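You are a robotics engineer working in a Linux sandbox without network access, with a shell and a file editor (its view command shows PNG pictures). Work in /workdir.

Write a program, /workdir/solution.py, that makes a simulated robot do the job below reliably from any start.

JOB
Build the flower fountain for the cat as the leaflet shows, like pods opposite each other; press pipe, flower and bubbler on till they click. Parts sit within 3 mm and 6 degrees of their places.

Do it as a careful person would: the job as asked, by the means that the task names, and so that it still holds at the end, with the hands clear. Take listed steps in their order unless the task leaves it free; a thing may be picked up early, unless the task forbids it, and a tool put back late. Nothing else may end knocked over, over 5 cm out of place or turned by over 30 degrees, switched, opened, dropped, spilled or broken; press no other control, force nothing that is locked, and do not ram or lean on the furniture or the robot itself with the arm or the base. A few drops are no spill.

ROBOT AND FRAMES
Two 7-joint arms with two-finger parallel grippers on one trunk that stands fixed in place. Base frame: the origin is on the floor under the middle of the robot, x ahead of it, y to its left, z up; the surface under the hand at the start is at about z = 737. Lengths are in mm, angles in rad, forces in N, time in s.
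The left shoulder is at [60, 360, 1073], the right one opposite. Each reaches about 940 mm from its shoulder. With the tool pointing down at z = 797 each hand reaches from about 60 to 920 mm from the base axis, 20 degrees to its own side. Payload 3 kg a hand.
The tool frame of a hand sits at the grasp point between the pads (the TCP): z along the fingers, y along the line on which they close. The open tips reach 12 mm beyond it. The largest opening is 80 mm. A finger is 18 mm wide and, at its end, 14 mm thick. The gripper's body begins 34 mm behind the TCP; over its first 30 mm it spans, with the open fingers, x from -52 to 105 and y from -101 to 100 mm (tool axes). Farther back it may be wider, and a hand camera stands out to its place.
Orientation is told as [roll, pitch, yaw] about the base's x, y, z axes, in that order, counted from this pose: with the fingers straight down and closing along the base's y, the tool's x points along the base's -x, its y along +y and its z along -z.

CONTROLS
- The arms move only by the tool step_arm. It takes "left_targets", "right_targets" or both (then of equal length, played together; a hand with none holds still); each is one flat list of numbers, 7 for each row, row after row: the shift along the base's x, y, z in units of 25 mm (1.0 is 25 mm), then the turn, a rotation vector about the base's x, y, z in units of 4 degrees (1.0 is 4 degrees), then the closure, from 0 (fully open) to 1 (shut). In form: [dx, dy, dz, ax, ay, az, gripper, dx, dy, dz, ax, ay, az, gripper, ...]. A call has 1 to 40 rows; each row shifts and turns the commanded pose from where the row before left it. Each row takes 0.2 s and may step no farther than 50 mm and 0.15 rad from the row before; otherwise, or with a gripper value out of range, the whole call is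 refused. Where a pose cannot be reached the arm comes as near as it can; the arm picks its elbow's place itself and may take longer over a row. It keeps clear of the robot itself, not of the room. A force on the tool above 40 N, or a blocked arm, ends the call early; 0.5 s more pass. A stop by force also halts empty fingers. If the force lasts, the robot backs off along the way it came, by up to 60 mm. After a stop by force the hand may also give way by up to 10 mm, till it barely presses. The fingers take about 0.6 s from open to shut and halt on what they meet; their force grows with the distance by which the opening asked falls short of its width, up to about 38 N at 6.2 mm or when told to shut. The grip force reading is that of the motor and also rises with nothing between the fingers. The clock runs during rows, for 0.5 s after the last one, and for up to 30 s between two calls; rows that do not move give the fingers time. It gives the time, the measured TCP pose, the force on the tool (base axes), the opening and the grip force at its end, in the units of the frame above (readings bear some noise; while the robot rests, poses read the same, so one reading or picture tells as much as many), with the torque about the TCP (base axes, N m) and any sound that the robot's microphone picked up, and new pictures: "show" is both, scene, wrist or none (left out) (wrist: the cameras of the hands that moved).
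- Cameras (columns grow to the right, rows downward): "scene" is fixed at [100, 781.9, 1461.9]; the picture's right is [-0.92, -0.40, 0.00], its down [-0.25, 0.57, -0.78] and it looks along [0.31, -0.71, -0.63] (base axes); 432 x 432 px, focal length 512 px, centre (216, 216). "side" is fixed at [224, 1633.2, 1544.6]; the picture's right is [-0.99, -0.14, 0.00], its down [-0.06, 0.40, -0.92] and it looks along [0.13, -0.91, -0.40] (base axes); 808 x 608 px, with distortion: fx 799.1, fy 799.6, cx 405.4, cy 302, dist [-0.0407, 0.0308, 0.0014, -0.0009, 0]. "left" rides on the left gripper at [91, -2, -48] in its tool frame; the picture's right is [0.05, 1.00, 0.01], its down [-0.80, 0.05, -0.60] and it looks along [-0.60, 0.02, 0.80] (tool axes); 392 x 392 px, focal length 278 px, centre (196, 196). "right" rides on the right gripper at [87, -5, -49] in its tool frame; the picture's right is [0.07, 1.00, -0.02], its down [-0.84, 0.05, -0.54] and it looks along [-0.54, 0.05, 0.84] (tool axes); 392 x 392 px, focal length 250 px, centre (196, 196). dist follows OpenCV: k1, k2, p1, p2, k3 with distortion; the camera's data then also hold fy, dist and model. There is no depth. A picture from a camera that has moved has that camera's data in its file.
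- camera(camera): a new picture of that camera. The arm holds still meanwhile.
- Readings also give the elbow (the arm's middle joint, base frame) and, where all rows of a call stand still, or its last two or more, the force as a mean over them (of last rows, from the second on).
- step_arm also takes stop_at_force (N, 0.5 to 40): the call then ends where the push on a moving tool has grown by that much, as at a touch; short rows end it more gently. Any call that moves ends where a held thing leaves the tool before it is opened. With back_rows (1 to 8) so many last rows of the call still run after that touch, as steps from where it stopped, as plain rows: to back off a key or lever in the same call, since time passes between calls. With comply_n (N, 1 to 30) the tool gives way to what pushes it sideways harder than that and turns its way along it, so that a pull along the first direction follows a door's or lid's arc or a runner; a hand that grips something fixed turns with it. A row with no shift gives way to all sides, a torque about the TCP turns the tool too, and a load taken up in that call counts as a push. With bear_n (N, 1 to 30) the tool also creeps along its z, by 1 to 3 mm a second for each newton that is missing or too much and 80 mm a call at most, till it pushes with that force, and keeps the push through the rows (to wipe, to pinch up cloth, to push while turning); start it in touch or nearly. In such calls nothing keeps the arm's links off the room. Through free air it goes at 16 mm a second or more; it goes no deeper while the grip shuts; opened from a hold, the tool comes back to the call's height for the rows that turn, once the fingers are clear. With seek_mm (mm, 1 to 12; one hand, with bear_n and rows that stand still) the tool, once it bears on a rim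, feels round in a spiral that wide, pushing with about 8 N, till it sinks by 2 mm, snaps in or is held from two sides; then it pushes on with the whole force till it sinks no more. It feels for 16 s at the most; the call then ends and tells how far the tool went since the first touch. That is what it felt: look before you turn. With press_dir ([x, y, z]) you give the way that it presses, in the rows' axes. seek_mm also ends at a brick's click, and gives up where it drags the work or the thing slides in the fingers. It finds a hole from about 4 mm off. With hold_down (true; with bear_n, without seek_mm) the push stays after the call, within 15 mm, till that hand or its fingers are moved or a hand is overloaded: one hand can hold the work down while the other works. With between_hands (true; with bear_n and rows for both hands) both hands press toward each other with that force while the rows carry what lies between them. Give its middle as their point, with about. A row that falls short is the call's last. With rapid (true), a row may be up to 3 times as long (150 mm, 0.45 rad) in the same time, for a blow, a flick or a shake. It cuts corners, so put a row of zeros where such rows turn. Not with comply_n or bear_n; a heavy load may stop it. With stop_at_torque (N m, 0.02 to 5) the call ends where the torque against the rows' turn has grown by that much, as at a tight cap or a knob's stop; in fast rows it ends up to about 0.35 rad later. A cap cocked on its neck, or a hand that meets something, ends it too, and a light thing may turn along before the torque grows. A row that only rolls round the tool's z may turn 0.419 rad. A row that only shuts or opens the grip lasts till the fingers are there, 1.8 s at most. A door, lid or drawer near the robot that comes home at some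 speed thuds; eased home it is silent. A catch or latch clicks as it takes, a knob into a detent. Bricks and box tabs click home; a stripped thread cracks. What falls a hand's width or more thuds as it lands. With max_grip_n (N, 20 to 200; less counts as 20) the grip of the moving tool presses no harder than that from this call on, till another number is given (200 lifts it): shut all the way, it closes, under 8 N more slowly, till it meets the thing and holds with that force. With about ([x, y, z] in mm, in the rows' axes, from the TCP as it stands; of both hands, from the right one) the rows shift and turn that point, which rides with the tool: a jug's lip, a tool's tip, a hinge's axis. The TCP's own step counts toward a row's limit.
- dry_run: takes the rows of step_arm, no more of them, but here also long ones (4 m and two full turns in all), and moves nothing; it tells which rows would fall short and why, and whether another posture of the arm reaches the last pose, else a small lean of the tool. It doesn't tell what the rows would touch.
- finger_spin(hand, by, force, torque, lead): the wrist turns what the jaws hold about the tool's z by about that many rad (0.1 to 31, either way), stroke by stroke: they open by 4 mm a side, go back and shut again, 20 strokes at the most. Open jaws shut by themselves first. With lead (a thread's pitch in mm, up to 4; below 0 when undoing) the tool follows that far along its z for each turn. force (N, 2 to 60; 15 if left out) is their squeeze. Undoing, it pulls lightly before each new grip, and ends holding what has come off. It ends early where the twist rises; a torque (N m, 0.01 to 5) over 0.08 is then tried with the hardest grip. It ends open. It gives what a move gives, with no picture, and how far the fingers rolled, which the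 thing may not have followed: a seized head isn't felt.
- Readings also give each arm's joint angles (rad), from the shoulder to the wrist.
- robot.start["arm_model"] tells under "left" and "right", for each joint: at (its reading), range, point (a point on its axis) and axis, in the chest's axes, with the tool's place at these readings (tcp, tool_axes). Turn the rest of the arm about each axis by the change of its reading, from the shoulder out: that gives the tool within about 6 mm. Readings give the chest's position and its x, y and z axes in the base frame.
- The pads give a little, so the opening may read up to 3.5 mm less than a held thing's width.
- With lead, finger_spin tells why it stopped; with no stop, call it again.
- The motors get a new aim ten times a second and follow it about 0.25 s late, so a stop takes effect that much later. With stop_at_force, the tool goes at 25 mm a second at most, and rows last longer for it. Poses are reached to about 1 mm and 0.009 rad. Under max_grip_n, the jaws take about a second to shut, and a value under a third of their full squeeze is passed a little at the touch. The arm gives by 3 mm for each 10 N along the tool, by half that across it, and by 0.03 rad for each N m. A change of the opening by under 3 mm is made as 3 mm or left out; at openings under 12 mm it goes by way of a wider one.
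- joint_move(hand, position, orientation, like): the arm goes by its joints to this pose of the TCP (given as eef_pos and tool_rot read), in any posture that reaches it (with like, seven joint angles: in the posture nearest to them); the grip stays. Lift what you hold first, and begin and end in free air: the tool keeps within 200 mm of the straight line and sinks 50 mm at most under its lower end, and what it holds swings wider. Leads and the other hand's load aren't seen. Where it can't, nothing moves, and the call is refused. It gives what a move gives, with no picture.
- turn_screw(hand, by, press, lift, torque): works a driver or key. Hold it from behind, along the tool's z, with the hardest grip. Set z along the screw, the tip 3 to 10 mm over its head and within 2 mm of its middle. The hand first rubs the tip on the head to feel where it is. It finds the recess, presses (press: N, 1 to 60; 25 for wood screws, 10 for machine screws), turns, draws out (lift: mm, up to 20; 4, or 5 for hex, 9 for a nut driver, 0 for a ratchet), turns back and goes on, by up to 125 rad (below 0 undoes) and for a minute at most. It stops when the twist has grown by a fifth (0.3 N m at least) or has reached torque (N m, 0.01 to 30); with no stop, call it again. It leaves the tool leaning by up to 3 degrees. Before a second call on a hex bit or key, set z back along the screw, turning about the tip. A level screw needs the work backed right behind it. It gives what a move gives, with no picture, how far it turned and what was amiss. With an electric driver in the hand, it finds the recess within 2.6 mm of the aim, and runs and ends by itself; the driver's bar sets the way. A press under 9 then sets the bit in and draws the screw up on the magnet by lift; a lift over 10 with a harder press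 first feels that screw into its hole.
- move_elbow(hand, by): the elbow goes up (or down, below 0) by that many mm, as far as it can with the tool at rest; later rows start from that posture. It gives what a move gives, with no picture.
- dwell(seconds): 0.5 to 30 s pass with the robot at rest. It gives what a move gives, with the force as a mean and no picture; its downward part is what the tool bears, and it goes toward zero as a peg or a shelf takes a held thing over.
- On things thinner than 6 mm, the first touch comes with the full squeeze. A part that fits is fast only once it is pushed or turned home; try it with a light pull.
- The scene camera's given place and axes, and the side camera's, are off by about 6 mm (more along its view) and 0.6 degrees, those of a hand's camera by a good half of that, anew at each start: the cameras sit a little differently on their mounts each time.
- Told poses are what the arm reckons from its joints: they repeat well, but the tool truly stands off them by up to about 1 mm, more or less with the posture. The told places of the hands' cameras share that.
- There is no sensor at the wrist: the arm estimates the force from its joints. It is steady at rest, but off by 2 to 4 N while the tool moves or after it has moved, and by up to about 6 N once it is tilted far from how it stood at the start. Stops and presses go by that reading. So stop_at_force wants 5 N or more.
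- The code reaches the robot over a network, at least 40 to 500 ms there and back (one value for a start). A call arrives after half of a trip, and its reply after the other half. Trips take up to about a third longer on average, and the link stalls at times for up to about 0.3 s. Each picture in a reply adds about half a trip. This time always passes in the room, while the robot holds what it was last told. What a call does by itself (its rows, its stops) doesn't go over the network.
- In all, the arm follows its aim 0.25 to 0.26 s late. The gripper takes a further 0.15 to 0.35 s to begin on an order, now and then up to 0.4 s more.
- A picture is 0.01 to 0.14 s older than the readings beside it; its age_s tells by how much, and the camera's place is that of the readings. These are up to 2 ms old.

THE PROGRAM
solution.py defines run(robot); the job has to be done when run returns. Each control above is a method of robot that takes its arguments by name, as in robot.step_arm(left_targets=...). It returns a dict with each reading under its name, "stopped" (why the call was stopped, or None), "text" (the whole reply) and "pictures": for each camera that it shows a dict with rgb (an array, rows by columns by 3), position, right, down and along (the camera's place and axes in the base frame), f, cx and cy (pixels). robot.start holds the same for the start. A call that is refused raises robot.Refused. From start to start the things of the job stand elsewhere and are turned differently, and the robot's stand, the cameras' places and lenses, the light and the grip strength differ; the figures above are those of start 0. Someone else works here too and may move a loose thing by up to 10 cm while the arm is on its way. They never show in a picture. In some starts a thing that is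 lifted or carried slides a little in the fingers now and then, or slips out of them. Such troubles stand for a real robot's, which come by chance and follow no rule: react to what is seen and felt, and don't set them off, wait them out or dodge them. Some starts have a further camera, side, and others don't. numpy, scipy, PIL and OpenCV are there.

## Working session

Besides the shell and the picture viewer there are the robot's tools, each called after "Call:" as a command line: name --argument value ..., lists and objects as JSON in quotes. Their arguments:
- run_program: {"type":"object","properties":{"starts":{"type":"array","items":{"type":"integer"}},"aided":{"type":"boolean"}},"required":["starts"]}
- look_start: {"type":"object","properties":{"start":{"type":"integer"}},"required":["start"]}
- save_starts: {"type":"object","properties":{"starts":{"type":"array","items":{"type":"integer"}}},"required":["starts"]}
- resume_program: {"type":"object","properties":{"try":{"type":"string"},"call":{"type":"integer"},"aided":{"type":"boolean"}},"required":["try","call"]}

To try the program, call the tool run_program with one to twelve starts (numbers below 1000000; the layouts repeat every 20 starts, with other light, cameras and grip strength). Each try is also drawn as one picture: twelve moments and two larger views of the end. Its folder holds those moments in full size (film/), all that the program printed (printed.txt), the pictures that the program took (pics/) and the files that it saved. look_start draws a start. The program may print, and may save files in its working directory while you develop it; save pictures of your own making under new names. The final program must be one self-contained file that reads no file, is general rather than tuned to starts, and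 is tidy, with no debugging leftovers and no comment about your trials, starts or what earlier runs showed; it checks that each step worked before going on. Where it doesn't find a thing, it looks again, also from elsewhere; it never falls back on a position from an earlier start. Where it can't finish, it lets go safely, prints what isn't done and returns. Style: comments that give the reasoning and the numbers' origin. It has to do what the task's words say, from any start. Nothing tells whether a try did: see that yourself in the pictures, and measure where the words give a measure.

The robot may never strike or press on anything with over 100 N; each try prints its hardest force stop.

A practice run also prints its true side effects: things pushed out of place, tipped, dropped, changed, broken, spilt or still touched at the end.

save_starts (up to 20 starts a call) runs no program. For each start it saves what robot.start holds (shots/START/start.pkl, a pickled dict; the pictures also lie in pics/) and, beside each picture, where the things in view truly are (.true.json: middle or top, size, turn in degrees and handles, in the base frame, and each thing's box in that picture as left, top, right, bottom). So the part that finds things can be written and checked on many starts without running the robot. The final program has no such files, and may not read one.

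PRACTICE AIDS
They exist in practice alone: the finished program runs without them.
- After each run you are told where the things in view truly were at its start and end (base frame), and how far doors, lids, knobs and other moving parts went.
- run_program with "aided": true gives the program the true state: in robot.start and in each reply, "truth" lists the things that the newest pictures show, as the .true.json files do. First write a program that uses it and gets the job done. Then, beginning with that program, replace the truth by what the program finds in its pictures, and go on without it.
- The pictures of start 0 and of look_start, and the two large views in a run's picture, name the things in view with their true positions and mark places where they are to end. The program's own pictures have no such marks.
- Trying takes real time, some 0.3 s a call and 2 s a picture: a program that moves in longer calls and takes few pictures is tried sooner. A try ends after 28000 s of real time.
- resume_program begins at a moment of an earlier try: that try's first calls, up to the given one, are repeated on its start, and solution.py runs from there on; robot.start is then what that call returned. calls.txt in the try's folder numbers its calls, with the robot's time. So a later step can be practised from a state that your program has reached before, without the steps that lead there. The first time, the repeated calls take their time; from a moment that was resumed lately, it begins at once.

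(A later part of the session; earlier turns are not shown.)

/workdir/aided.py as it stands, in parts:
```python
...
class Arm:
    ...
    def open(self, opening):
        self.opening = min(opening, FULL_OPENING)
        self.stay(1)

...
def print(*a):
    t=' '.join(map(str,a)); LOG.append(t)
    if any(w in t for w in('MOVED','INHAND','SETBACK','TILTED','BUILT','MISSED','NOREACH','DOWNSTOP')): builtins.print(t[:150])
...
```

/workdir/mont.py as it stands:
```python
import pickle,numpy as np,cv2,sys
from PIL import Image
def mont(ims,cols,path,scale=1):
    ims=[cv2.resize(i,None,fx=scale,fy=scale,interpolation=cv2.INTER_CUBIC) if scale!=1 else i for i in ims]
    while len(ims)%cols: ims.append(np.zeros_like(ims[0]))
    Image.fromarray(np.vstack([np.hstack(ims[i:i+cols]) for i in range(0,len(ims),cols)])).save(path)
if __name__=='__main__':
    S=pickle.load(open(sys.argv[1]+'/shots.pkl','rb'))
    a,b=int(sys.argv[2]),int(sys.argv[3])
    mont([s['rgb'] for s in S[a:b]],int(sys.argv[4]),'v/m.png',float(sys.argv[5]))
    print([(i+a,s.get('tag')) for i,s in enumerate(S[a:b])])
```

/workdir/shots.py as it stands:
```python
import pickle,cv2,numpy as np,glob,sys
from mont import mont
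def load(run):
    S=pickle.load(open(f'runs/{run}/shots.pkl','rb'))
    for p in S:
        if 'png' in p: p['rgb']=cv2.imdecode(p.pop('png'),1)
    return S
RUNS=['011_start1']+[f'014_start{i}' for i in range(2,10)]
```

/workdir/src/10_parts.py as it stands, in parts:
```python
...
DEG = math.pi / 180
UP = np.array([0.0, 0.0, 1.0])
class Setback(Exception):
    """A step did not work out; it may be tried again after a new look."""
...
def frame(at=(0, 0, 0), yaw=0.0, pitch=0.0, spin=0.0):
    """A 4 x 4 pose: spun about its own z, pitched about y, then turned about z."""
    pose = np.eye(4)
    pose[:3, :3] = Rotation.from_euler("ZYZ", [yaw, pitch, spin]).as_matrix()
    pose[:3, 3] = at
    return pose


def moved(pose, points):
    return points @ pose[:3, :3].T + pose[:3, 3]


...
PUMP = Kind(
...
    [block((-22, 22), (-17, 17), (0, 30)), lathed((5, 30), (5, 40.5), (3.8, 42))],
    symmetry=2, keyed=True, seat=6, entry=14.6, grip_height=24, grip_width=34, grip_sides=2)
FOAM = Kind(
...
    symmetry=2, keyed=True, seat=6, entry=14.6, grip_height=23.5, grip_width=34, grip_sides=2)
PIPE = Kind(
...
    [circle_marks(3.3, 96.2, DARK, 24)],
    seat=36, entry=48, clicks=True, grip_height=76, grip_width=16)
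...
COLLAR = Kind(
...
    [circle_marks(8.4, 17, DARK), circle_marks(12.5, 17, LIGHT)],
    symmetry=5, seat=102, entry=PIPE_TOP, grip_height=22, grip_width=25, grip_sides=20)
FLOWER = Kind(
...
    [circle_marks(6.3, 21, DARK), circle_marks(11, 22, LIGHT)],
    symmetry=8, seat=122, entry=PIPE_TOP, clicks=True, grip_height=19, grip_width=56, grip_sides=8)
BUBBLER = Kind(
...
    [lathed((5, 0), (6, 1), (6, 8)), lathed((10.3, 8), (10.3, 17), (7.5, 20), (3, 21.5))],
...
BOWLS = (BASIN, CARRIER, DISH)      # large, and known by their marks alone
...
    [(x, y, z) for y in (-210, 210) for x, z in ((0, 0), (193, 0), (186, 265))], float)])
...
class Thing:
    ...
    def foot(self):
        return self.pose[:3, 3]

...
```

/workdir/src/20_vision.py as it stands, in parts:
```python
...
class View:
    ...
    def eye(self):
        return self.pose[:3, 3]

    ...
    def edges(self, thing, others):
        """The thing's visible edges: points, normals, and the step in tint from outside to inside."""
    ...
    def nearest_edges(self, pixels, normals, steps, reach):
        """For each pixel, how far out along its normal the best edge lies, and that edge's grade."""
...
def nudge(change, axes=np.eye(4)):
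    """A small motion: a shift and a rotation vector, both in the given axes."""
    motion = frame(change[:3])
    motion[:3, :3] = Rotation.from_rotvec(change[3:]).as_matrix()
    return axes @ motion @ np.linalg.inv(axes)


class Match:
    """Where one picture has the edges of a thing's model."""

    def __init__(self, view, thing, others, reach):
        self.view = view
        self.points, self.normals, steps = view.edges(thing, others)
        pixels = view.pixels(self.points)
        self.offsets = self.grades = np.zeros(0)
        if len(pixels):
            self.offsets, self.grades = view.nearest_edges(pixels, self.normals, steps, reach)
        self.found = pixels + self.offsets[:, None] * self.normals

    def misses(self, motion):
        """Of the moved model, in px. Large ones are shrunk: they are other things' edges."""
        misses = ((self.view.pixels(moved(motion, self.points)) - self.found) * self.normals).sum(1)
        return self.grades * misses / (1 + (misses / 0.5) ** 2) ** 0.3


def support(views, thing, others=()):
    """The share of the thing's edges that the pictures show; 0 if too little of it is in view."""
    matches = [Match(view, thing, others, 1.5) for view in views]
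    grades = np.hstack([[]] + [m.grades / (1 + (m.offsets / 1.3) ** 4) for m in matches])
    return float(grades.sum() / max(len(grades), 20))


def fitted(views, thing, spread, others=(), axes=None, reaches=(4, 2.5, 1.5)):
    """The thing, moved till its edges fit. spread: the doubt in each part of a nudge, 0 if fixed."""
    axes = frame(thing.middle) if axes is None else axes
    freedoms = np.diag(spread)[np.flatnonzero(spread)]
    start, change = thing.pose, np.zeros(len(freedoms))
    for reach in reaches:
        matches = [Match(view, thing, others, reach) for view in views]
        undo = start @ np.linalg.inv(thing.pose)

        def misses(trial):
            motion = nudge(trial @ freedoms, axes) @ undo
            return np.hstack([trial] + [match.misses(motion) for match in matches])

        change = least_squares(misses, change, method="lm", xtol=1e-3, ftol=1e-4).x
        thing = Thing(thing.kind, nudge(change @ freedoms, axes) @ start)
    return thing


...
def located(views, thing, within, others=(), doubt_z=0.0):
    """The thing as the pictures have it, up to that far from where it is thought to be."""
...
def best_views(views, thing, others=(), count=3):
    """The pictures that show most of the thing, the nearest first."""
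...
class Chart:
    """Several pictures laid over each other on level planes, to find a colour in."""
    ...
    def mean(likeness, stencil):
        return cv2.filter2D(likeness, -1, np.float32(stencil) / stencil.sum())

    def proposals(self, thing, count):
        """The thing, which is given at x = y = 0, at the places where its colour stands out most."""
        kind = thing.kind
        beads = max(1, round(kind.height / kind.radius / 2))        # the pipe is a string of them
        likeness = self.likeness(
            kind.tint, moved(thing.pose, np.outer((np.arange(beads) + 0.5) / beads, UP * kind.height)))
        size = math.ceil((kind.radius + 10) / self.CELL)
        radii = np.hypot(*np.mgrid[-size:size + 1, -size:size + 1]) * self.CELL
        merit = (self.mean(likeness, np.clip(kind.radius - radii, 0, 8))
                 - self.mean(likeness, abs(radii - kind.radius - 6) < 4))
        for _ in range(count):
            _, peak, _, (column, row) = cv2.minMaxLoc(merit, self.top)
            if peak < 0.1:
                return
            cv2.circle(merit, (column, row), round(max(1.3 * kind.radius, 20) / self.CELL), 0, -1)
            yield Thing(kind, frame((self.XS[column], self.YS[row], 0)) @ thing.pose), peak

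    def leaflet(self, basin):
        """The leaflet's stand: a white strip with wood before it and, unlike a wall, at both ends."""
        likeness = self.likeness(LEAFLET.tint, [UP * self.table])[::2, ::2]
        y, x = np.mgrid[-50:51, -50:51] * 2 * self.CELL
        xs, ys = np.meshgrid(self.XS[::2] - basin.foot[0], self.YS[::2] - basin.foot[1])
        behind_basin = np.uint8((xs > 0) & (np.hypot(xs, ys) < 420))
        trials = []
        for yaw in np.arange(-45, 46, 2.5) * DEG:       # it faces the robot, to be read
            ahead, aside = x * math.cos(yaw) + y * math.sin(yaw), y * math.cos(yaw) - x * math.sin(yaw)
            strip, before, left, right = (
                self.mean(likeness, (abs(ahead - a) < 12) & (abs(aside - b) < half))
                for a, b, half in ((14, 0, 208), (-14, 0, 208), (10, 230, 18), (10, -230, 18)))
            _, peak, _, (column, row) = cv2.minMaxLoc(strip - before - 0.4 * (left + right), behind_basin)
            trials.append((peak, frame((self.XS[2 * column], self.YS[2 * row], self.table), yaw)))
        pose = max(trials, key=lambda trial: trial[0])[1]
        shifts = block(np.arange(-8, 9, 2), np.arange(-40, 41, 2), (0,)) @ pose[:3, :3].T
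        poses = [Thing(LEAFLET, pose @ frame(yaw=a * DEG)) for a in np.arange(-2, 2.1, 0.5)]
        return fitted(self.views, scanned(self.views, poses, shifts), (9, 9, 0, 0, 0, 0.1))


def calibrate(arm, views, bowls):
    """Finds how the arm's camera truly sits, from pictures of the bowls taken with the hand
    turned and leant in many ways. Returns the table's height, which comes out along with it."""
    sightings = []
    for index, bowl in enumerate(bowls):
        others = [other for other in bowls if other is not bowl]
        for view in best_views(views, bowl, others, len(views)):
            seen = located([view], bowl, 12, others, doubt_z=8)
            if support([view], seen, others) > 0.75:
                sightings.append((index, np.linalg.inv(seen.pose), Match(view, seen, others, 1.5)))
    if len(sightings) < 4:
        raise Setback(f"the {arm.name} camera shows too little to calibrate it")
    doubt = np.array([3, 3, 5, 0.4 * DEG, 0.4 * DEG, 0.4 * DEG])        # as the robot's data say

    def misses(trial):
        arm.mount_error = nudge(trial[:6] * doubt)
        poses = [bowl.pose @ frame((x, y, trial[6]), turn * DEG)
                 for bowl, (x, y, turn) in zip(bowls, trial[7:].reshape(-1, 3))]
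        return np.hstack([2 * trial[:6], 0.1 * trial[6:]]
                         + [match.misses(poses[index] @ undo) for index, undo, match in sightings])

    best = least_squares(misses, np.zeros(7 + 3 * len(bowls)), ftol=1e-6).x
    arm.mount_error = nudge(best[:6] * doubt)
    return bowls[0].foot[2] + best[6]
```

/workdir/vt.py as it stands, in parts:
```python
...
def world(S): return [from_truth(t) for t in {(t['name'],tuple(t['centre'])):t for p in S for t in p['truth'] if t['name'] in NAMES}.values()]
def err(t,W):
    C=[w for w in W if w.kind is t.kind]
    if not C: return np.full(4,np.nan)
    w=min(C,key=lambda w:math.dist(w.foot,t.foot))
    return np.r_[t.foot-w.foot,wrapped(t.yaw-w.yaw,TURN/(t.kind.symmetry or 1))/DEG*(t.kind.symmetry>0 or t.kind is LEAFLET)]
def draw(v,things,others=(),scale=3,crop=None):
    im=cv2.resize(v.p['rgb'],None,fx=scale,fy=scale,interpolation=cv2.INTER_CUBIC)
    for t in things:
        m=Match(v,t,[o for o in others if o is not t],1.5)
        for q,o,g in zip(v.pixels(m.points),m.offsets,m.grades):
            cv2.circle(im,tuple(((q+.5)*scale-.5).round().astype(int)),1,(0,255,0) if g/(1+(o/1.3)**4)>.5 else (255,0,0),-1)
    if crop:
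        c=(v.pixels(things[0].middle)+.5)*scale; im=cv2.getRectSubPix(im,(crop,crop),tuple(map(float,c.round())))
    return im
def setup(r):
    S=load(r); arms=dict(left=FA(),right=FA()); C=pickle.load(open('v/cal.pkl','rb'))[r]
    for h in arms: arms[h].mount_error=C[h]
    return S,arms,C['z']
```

View /workdir/v/m.png

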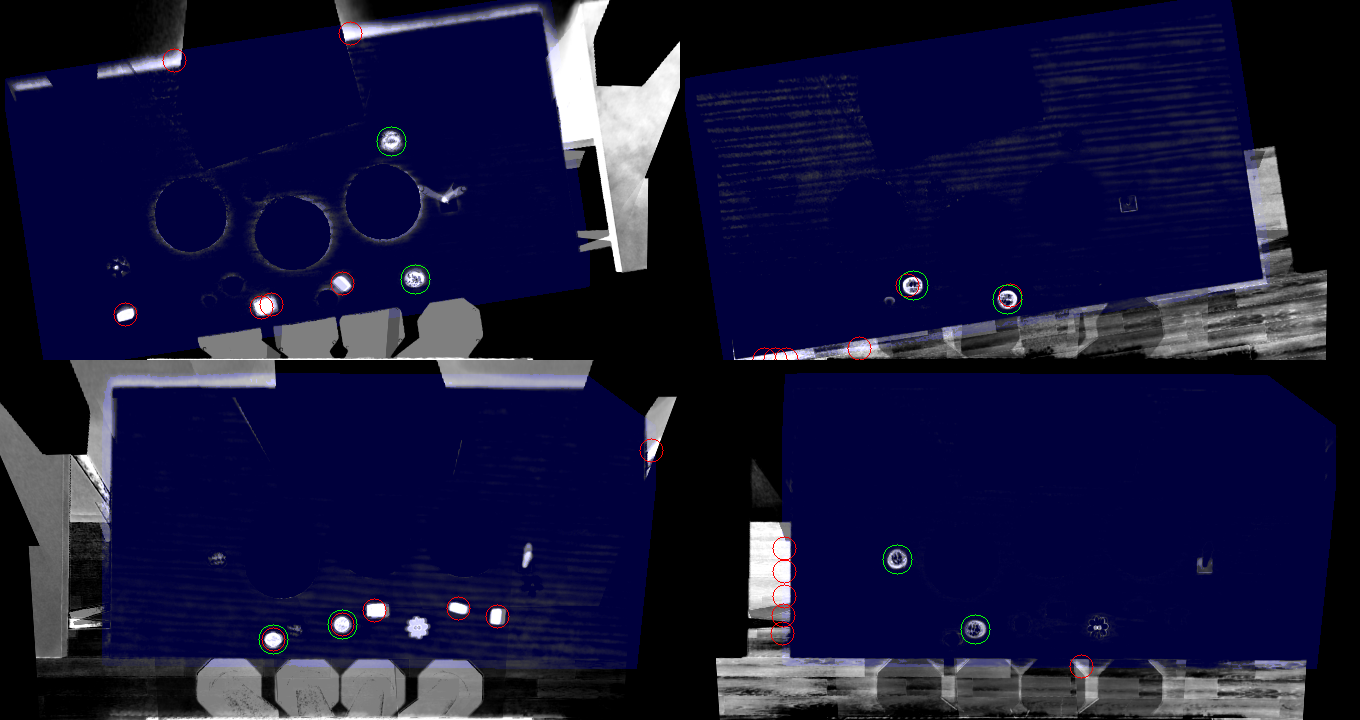

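```bash
cd /workdir && python - <<'E'
p='src/20_vision.py'; s=open(p).read()
a=s.index("    def proposals"); b=s.index('    def leaflet')
s=s[:a]+'''    def proposals(self, thing, known, count):
        """The thing, which is given at x = y = 0, at the free places where its colour stands out most."""
        kind = thing.kind
        beads = max(1, round(kind.height / kind.radius / 2))        # the pipe is a string of them
        likeness = self.likeness(
            kind.tint, moved(thing.pose, np.outer((np.arange(beads) + 0.5) / beads, UP * kind.height)))
        size = math.ceil((kind.radius + 10) / self.CELL)
        y, x = np.mgrid[-size:size + 1, -size:size + 1] * self.CELL
        ring = abs(np.hypot(x, y) - kind.radius - 6) < 4
        # The worst side counts, or the border of any large patch would stand out too.
        around = np.max([self.mean(likeness, ring & (side > 0)) for side in (x, -x, y, -y)], axis=0)
        merit = self.mean(likeness, np.clip(kind.radius + 1 - np.hypot(x, y), 0, 4)) - around
        free = self.top.copy()

        def strike_off(point, radius):
            cell = np.round((point[:2] - [self.XS[0], self.YS[0]]) / self.CELL)
            cv2.circle(free, (int(cell[0]), int(cell[1])), round(radius / self.CELL), 0, -1)

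        for other in known:
            strike_off(other.middle, other.kind.radius + 4)
        for _ in range(count):
            _, peak, _, (column, row) = cv2.minMaxLoc(merit, free)
            if peak < 0.05:
                return
            place = np.array([self.XS[column], self.YS[row], 0])
            strike_off(place, max(1.3 * kind.radius, 20))
            yield Thing(kind, frame(place) @ thing.pose), peak

'''+s[b:]
a=s.index('def calibrate')
s=s[:a]+'''def calibrate(arm, views, bowls):
    """Finds how the arm's camera truly sits, from pictures of the bowls taken with the hand
    turned and leant in many ways. Returns the table's height, which comes out along with it."""
    doubt = np.array([3, 3, 5, 0.4 * DEG, 0.4 * DEG, 0.4 * DEG])        # as the robot's data say
    sightings = [(view, index, located([view], bowl, 12, doubt_z=8))
                 for index, bowl in enumerate(bowls) for view in best_views(views, bowl, (), len(views))]

    def placed(trial):
        arm.mount_error = nudge(trial[:6] * doubt)
        return [Thing(bowl.kind, bowl.pose @ frame((x, y, trial[6]), turn * DEG))
                for bowl, (x, y, turn) in zip(bowls, trial[7:].reshape(-1, 3))]

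    def misses(trial):
        things = placed(trial)
        return np.hstack([2 * trial[:6], 0.1 * trial[6:]]
                         + [match.misses(things[index].pose) for index, match in matches])

    best = np.zeros(7 + 3 * len(bowls))
    for reach in (12, 4, 2.5, 1.5):
        matches = [(index, Match(view, seen, (), min(reach, 2.5), reach)) for view, index, seen in sightings
                   if reach < 12 or support([view], seen) > 0.7]
        best = least_squares(misses, best, ftol=1e-5).x
        sightings = [(view, index, placed(best)[index]) for view, index, _ in sightings]
    if sum(support([view], seen) > 0.7 for view, _, seen in sightings) < max(4, 0.6 * len(sightings)):
        arm.mount_error = np.eye(4)
        raise Setback(f"the {arm.name} camera's pictures don't agree with each other")
    return bowls[0].foot[2] + best[6]


'''
a=s.index('class Match'); b=s.index('def support')
s=s[:a]+'''class Match:
    """Where one picture has the edges of a thing's model."""

    def __init__(self, view, thing, others, reach, tolerance=None):
        self.view, self.tolerance = view, (tolerance or reach) / 3
        points, self.normals, steps = view.edges(thing, others)
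        self.points = moved(np.linalg.inv(thing.pose), points)
        self.offsets = self.grades = np.zeros(0)
        pixels = view.pixels(points)
        if len(pixels):
            self.offsets, self.grades = view.nearest_edges(pixels, self.normals, steps, reach)
        self.found = pixels + self.offsets[:, None] * self.normals

    def misses(self, pose):
        """With the thing in that pose, in px. Large ones are shrunk: they are other things' edges."""
        misses = ((self.view.pixels(moved(pose, self.points)) - self.found) * self.normals).sum(1)
        return self.grades * misses / (1 + (misses / self.tolerance) ** 2) ** 0.3


'''+s[b:]
s=s.replace("""        undo = start @ np.linalg.inv(thing.pose)

        def misses(trial):
            motion = nudge(trial @ freedoms, axes) @ undo
            return np.hstack([trial] + [match.misses(motion) for match in matches])
""","""
        def misses(trial):
            pose = nudge(trial @ freedoms, axes) @ start
            return np.hstack([trial] + [match.misses(pose) for match in matches])
""")
open(p,'w').write(s)
p='vt.py'; s=open(p).read()
s=s.replace("v.pixels(m.points)","v.pixels(moved(t.pose,m.points))"); open(p,'w').write(s)
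E
cat > t_vis2.py <<'E'
from vt import *
for r in RUNS if len(sys.argv)<2 else sys.argv[1:]:
    S,arms,z=setup(r); t0=time.time()
    V=[view(p,arms) for p in S if p['tag']=='survey']; W=world([p for p in S if p['n']==0 and p['tag'] in('survey','cal','site','part')])
    big=[w for w in W if w.kind in BOWLS+(LEAFLET,)]
    ch=Chart(V,z,big); known=[]; o=[]
    for k in (FOAM,FOAM,COLLAR,FLOWER,CHARCOAL,CHARCOAL,PUMP,BUBBLER,RESIN,RESIN,PIPE):
        C=[(0,0,0,None)]
        for t,pk in ch.proposals(Thing(k,frame(UP*(z+8*(k is PIPE)))),known,5):
            vs=best_views(V,t,big,2)
            if vs: t=located(vs,t,8,big); su=support(vs,t,big); C.append((su+pk,su,pk,t))
        C.sort(key=lambda c:-c[0]); known.append(C[0][3]); e=err(C[0][3],W)
        bad=[c for c in C if c[3] is None or np.hypot(*err(c[3],W)[:2])>5][0]
        o.append('%s %.2f/%.2f|%.2f/%.2f%s'%(k.name[:2],*C[0][1:3],*bad[1:3],'' if np.hypot(*e[:2])<2 and abs(e[3])<4 else ' ERR'+str(e)))
    print(r[-2:],*o[1:])
E
(python t_vis1.py | cut -c1-175 | grep -E "left|right"); python t_vis2.py
```

```text
t1 fo 0.96/0.61|0.52/0.31 le 0.93/0.60|0.00/0.00 fl 0.90/0.74|0.58/0.20 ch 0.99/0.67|0.49/0.49 ch 0.99/0.65|0.49/0.49 pu 0.88/0.70|0.72/0.45 bu 0.80/0.79|0.47/0.21 re 0.57/0.14|0.34/0.09 re 0.34/0.09|0.34/0.09 ERR[-169.45  194.28   -0.79    0.  ] pi 0.88/0.35|0.00/0.00
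t2 fo 0.94/0.58|0.50/0.11 le 0.90/0.60|0.34/0.05 fl 0.91/0.59|0.00/0.00 ch 0.96/0.49|0.48/0.53 ch 0.99/0.43|0.48/0.53 pu 0.85/0.56|0.59/0.18 bu 0.89/0.79|0.44/0.24 re 0.63/0.28|0.46/0.25 re 0.54/0.28|0.46/0.25 pi 0.75/0.39|0.44/0.11
t3 fo 0.94/0.64|0.56/0.32 le 0.90/0.55|0.00/0.00 fl 0.88/0.75|0.58/0.25 ch 0.97/0.78|0.58/0.62 ch 0.98/0.76|0.58/0.62 pu 0.91/0.67|0.39/0.24 bu 0.85/0.73|0.36/0.18 re 0.41/0.16|0.34/0.21 re 0.34/0.21|0.34/0.21 ERR[ -95.1  -258.35   -0.41    0.  ] pi 0.84/0.54|0.20/0.10
t4 fo 0.86/0.63|0.62/0.29 le 0.88/0.57|0.34/0.10 fl 0.85/0.77|0.21/0.07 ch 0.99/0.67|0.49/0.46 ch 0.99/0.56|0.49/0.46 pu 0.82/0.74|0.00/0.00 bu 0.62/0.87|0.74/0.26 re 0.73/0.42|0.37/0.34 re 0.37/0.34|0.37/0.34 ERR[ 3.11  4.66 -0.1   0.  ] pi 0.82/0.60|0.51/0.53
t5 fo 0.91/0.60|0.54/0.14 le 0.83/0.65|0.00/0.00 fl 0.88/0.76|0.35/0.05 ch 0.98/0.70|0.71/0.65 ch 0.98/0.64|0.71/0.65 pu 0.84/0.73|0.56/0.27 bu 0.85/0.82|0.59/0.37 re 0.66/0.26|0.66/0.26 ERR[ -66.77 -336.85   -1.25   -0.  ] re 0.69/0.17|0.41/0.20 pi 0.92/0.52|0.38/0.27
t6 fo 0.91/0.65|0.58/0.36 le 0.92/0.58|0.00/0.00 fl 0.88/0.72|0.26/0.08 ch 0.99/0.39|0.51/0.42 ch 0.94/0.43|0.51/0.42 pu 0.98/0.67|0.47/0.30 bu 0.91/0.81|0.58/0.17 re 0.63/0.30|0.42/0.32 re 0.53/0.31|0.42/0.32 pi 0.80/0.50|0.36/0.29
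t7 fo 0.92/0.64|0.53/0.18 le 0.91/0.56|0.00/0.00 fl 0.83/0.83|0.00/0.00 ch 0.98/0.44|0.53/0.44 ch 0.92/0.42|0.53/0.44 pu 0.77/0.65|0.46/0.26 bu 0.72/0.89|0.60/0.32 re 0.77/0.33|0.30/0.37 re 0.68/0.32|0.30/0.37 pi 0.84/0.58|0.42/0.27
t8 fo 0.88/0.72|0.55/0.18 le 0.89/0.64|0.00/0.00 fl 0.81/0.84|0.00/0.00 ch 0.99/0.42|0.52/0.41 ch 0.98/0.35|0.52/0.41 pu 0.87/0.53|0.55/0.29 bu 0.86/0.73|0.63/0.47 re 0.88/0.40|0.37/0.24 re 0.69/0.48|0.37/0.24 pi 0.89/0.44|0.54/0.32
t9 fo 0.94/0.74|0.53/0.25 le 0.88/0.54|0.24/0.05 fl 0.93/0.84|0.27/0.08 ch 0.99/0.58|0.51/0.46 ch 0.94/0.61|0.51/0.46 pu 0.81/0.63|0.55/0.32 bu 0.94/0.81|0.59/0.19 re 0.72/0.26|0.47/0.25 re 0.67/0.27|0.47/0.25 pi 0.78/0.54|0.54/0.28Traceback (most recent call last):
  File "/workdir/t_vis1.py", line 10, in <module>
    for t,pk in ch.proposals(Thing(k,frame(UP*737)),6):
                ~~~~~~~~~~~~^^^^^^^^^^^^^^^^^^^^^^^^^^
TypeError: Chart.proposals() missing 1 required positional argument: 'count'
```

```bash
cd /workdir && ls -la && cat src/10_parts.py
```

```text
total 148
drwxr-xr-x  8 agent agent  4096 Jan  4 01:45 .
drwxr-xr-x 22 root  root   4096 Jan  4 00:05 ..
-rw-r--r--  1 agent agent 34130 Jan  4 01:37 aided.py
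-rw-r--r--  1 agent agent  3991 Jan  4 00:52 lib0.py
-rw-r--r--  1 agent agent  1121 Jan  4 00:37 m1.py
-rw-r--r--  1 agent agent  2223 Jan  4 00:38 m2.py
-rw-r--r--  1 agent agent  3073 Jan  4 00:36 meas.py
-rw-r--r--  1 agent agent   625 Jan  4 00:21 mont.py
drwxr-xr-x  2 agent agent  4096 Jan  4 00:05 pics
drwxr-xr-x 23 agent agent  4096 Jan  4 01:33 runs
drwxr-xr-x 42 agent agent  4096 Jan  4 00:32 shots
-rw-r--r--  1 agent agent   279 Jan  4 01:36 shots.py
-rw-r--r--  1 agent agent 21403 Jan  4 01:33 solution.py
drwxr-xr-x  2 agent agent  4096 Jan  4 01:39 src
drwxr-xr-x  3 agent agent  4096 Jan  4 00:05 start0
-rw-r--r--  1 agent agent  2633 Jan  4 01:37 t_col.py
-rw-r--r--  1 agent agent   742 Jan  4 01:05 t_plan.py
-rw-r--r--  1 agent agent  1534 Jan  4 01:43 t_vis1.py
-rw-r--r--  1 agent agent   974 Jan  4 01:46 t_vis2.py
-rw-r--r--  1 agent agent   663 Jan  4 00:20 tools_truth.py
drwxr-xr-x  2 agent agent  4096 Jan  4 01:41 v
-rw-r--r--  1 agent agent  2113 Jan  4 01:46 vt.py
"""Builds the cat's flower fountain in the order of its leaflet.

The hand cameras are first calibrated on the basin. Then, part by part: look at
the fountain, look at the part, grip it, check how it sits in the fingers, feel
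it into its seat, and look whether it is there. Lengths are in mm, angles in rad.
"""
import math
from dataclasses import dataclass, field

import cv2
import numpy as np
from scipy.optimize import least_squares
from scipy.spatial import ConvexHull
from scipy.spatial.transform import Rotation

TURN = 2 * math.pi
DEG = math.pi / 180
UP = np.array([0.0, 0.0, 1.0])


class Setback(Exception):
    """A step did not work out; it may be tried again after a new look."""


# ---------------------------------------------------------------- geometry

def frame(at=(0, 0, 0), yaw=0.0, pitch=0.0, spin=0.0):
    """A 4 x 4 pose: spun about its own z, pitched about y, then turned about z."""
    pose = np.eye(4)
    pose[:3, :3] = Rotation.from_euler("ZYZ", [yaw, pitch, spin]).as_matrix()
    pose[:3, 3] = at
    return pose


def moved(pose, points):
    return points @ pose[:3, :3].T + pose[:3, 3]


def wrapped(angle, period=TURN):
    return (angle + period / 2) % period - period / 2


def unit(vectors):
    return vectors / np.maximum(np.linalg.norm(vectors, axis=-1, keepdims=True), 1e-9)


def heading(angle):
    return np.array([math.cos(angle), math.sin(angle), 0.0])


def turns(count, first=0.0):
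    return first + np.arange(count) * TURN / count


def lathed(*profile, sides=32):
    """Corners of a convex turned body, from the (radius, height) pairs of its profile."""
    return np.array([r * heading(a) + z * UP for r, z in profile for a in turns(sides)])


def block(xs, ys, zs):
    return np.array([(x, y, z) for x in xs for y in ys for z in zs], float)


def wall(inner, outer, low, high, pieces=24):
    """A round wall, cut into convex pieces."""
    return [np.array([r * heading(a + step) + z * UP for r in (inner, outer)
                      for z in (low, high) for step in (0, TURN / pieces)])
            for a in turns(pieces)]


def rosette(count, middle, length, width, low, high):
    """Leaves or petals: flat ovals round the axis, the first one along x."""
    oval = lathed((1, low), (1, high), sides=16) * [length / 2, width / 2, 1] + [middle, 0, 0]
    return [moved(frame(yaw=a), oval) for a in turns(count)]


# A mark is a row of: point on a crisp edge, the edge's direction (anticlockwise
# from above), and whether the inner side is the lighter one.
LIGHT, DARK, EITHER = 1, -1, 0


def circle_marks(radius, height, inside, count=48, at=(0, 0, 0)):
    return np.array([[*(radius * heading(a) + height * UP + at), *heading(a + TURN / 4), inside]
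                     for a in turns(count)])


def oblong_marks(x0, x1, half_width, height, inside, spacing=3.5):
    corners = block((x0, x1), (-half_width, half_width), (height,))[[0, 2, 3, 1]]
    rows = []
    for start, end in zip(corners, np.roll(corners, -1, axis=0)):
        length = np.linalg.norm(end - start)
        along = (end - start) / length
        for s in np.linspace(3, length - 3, int(length / spacing)):
            rows.append([*(start + s * along), *along, inside])
    return np.array(rows)


# ------------------------------------------------------------------- parts
# Sizes are those of the kit, measured in calibrated close-ups. Each part's
# origin is the middle of its foot, with z up as it sits in the fountain.

@dataclass(eq=False)
class Kind:
    name: str
    tint: tuple                 # warmth, greenness, and lightness against the table
    solids: list                # convex pieces, as arrays of corners
    marks: list = field(default_factory=list)
    symmetry: int = 0           # it looks the same this often in a turn; 0 if round
    keyed: bool = False         # its seat takes it at those turns only
    seat: float = 0.0           # height of its foot over the table when built in
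    entry: float = 0.0          # height of its foot where it first meets its guide
    clicks: bool = False
    grip_height: float = 0.0    # of the TCP over its foot
    grip_width: float = 0.0
    grip_sides: int = 24        # the fingers can close on it at this many turns
    leans: tuple = (0, 15, -15, 30, 45)     # of the hand against its axis, degrees

    def __post_init__(self):
        self.marks = np.vstack(self.marks) if self.marks else np.zeros((0, 7))
        self.corners = np.vstack(self.solids)
        self.faces = [np.unique(ConvexHull(s).equations.round(5), axis=0) for s in self.solids]
        self.radius = np.hypot(*self.corners[:, :2].T).max()
        self.height = self.corners[:, 2].max()


WHITE, WOOD = (0.1, 0.1, 0.25), (0.55, 0.2, 0.0)
FOAM_BAY = 36.8         # from the basin's middle to that of a foam bay
CUPS = [48 * heading(a) for a in turns(4, TURN / 8)]    # in the carrier
PIPE_TOP = 132          # over the table, once the pipe is on the pump
PIPE_PLATE = 8          # thickness of the plate on which the pipe is laid out

BASIN = Kind(
    "basin", (-0.25, 0.4, -0.1),
    wall(80, 86, 0, 52) + [lathed((80, 0), (80, 6))],
    [circle_marks(85.5, 52, EITHER, 80), circle_marks(79.6, 51.2, DARK, 80),
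     oblong_marks(-50.8, 50.8, 22, 14.6, LIGHT), oblong_marks(-22.5, 22.5, 17.5, 13.6, DARK),
     oblong_marks(27.25, 46.3, 17.5, 13.6, DARK), oblong_marks(-46.3, -27.25, 17.5, 13.6, DARK)],
    symmetry=2)
PUMP = Kind(
    "pump", (0.1, 0.05, -1.0),
    [block((-22, 22), (-17, 17), (0, 30)), lathed((5, 30), (5, 40.5), (3.8, 42))],
    symmetry=2, keyed=True, seat=6, entry=14.6, grip_height=24, grip_width=34, grip_sides=2)
FOAM = Kind(
    "foam block", (-1.0, 0.2, -0.3), [block((-9, 9), (-17, 17), (0, 28))],
    symmetry=2, keyed=True, seat=6, entry=14.6, grip_height=23.5, grip_width=34, grip_sides=2)
PIPE = Kind(
    "pipe", (0.2, 0.1, -0.35), [lathed((8, 0), (8, 86)), lathed((6, 86), (6, 95), (5, 96))],
    [circle_marks(3.3, 96.2, DARK, 24)],
    seat=36, entry=48, clicks=True, grip_height=76, grip_width=16)
# The pipe comes 54 mm out of the seated carrier's hub, more than fits under the
# palm, so the hand leans far enough for the pipe to pass on the camera's side.
CARRIER = Kind(
    "filter carrier", WHITE,
    wall(81.6, 85, 7, 34) + [lathed((79, 0), (82, 7), (82, 10)), lathed((15, 10), (15, 33))],
    [circle_marks(8.75, 32.8, DARK), circle_marks(15, 32.8, EITHER),
     circle_marks(85.1, 33.7, LIGHT, 80)]
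    + [circle_marks(20.6, 17.3, DARK, 32, cup) for cup in CUPS]
    + [circle_marks(24, 18.7, LIGHT, 32, cup) for cup in CUPS],
    symmetry=4, seat=45, entry=PIPE_TOP, grip_height=31, grip_width=30, grip_sides=4, leans=(43,))
POD = dict(solids=[lathed((19, 0), (20, 1), (20, 21), (19, 22))],
           seat=55, entry=64, grip_height=23.5, grip_width=40)
CHARCOAL = Kind("charcoal pod", (0.2, 0.1, -0.7), **POD)
RESIN = Kind("resin pod", (1.15, -0.05, -0.2), **POD)
DISH = Kind(
    "drinking dish", WHITE,
    wall(85, 89, 7, 19.5) + [lathed((80, 0), (85, 7), (85, 10)), lathed((14, 10), (14, 30))],
    [circle_marks(8.6, 30, DARK), circle_marks(85.7, 19.5, DARK, 80),
     circle_marks(89, 19.5, LIGHT, 80)]
    + [circle_marks(2, 10.3, DARK, 8, 68 * heading(a)) for a in turns(24)],
    symmetry=24, seat=72, entry=PIPE_TOP, grip_height=31, grip_width=28, leans=(0, 15, 30, 40))
COLLAR = Kind(
    "leaf collar", (0.05, 1.3, -0.6), [lathed((12.5, 0), (12.5, 17))] + rosette(5, 19, 18, 12, 5.5, 8.5),
    [circle_marks(8.4, 17, DARK), circle_marks(12.5, 17, LIGHT)],
    symmetry=5, seat=102, entry=PIPE_TOP, grip_height=22, grip_width=25, grip_sides=20)
FLOWER = Kind(
    "flower", (0.35, -0.6, 0.1), [lathed((11, 0), (11, 22))] + rosette(8, 18.5, 19, 13, 17.5, 20.5),
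    [circle_marks(6.3, 21, DARK), circle_marks(11, 22, LIGHT)],
    symmetry=8, seat=122, entry=PIPE_TOP, clicks=True, grip_height=19, grip_width=56, grip_sides=8)
BUBBLER = Kind(
    "bubbler", (1.25, 0.95, 0.0),
    [lathed((5, 0), (6, 1), (6, 8)), lathed((10.3, 8), (10.3, 17), (7.5, 20), (3, 21.5))],
    seat=136, entry=144, clicks=True, grip_height=22, grip_width=20.5)

BOWLS = (BASIN, CARRIER, DISH)      # large, and known by their marks alone
# The leaflet's panels 2 to 9.
STEPS = [PUMP, FOAM, FOAM, PIPE, CARRIER, CHARCOAL, RESIN, CHARCOAL, RESIN,
         DISH, COLLAR, FLOWER, BUBBLER]

# The leaflet's stand: a wedge whose front edge lies on the table along y.
LEAFLET = Kind("leaflet", WHITE, [np.array(
    [(x, y, z) for y in (-210, 210) for x, z in ((0, 0), (193, 0), (186, 265))], float)])


@dataclass(eq=False)
class Thing:
    kind: Kind
    pose: np.ndarray

    @property
    def foot(self):
        return self.pose[:3, 3]

    @property
    def middle(self):
        return moved(self.pose, UP * self.kind.height / 2)

    @property
    def yaw(self):
        return math.atan2(self.pose[1, 0], self.pose[0, 0])

    @property
    def tilt(self):
        return math.acos(np.clip(self.pose[2, 2], -1, 1))

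    @property
    def corners(self):
        return moved(self.pose, self.kind.corners)

    @property
    def solids(self):
        return [moved(self.pose, solid) for solid in self.kind.solids]
```

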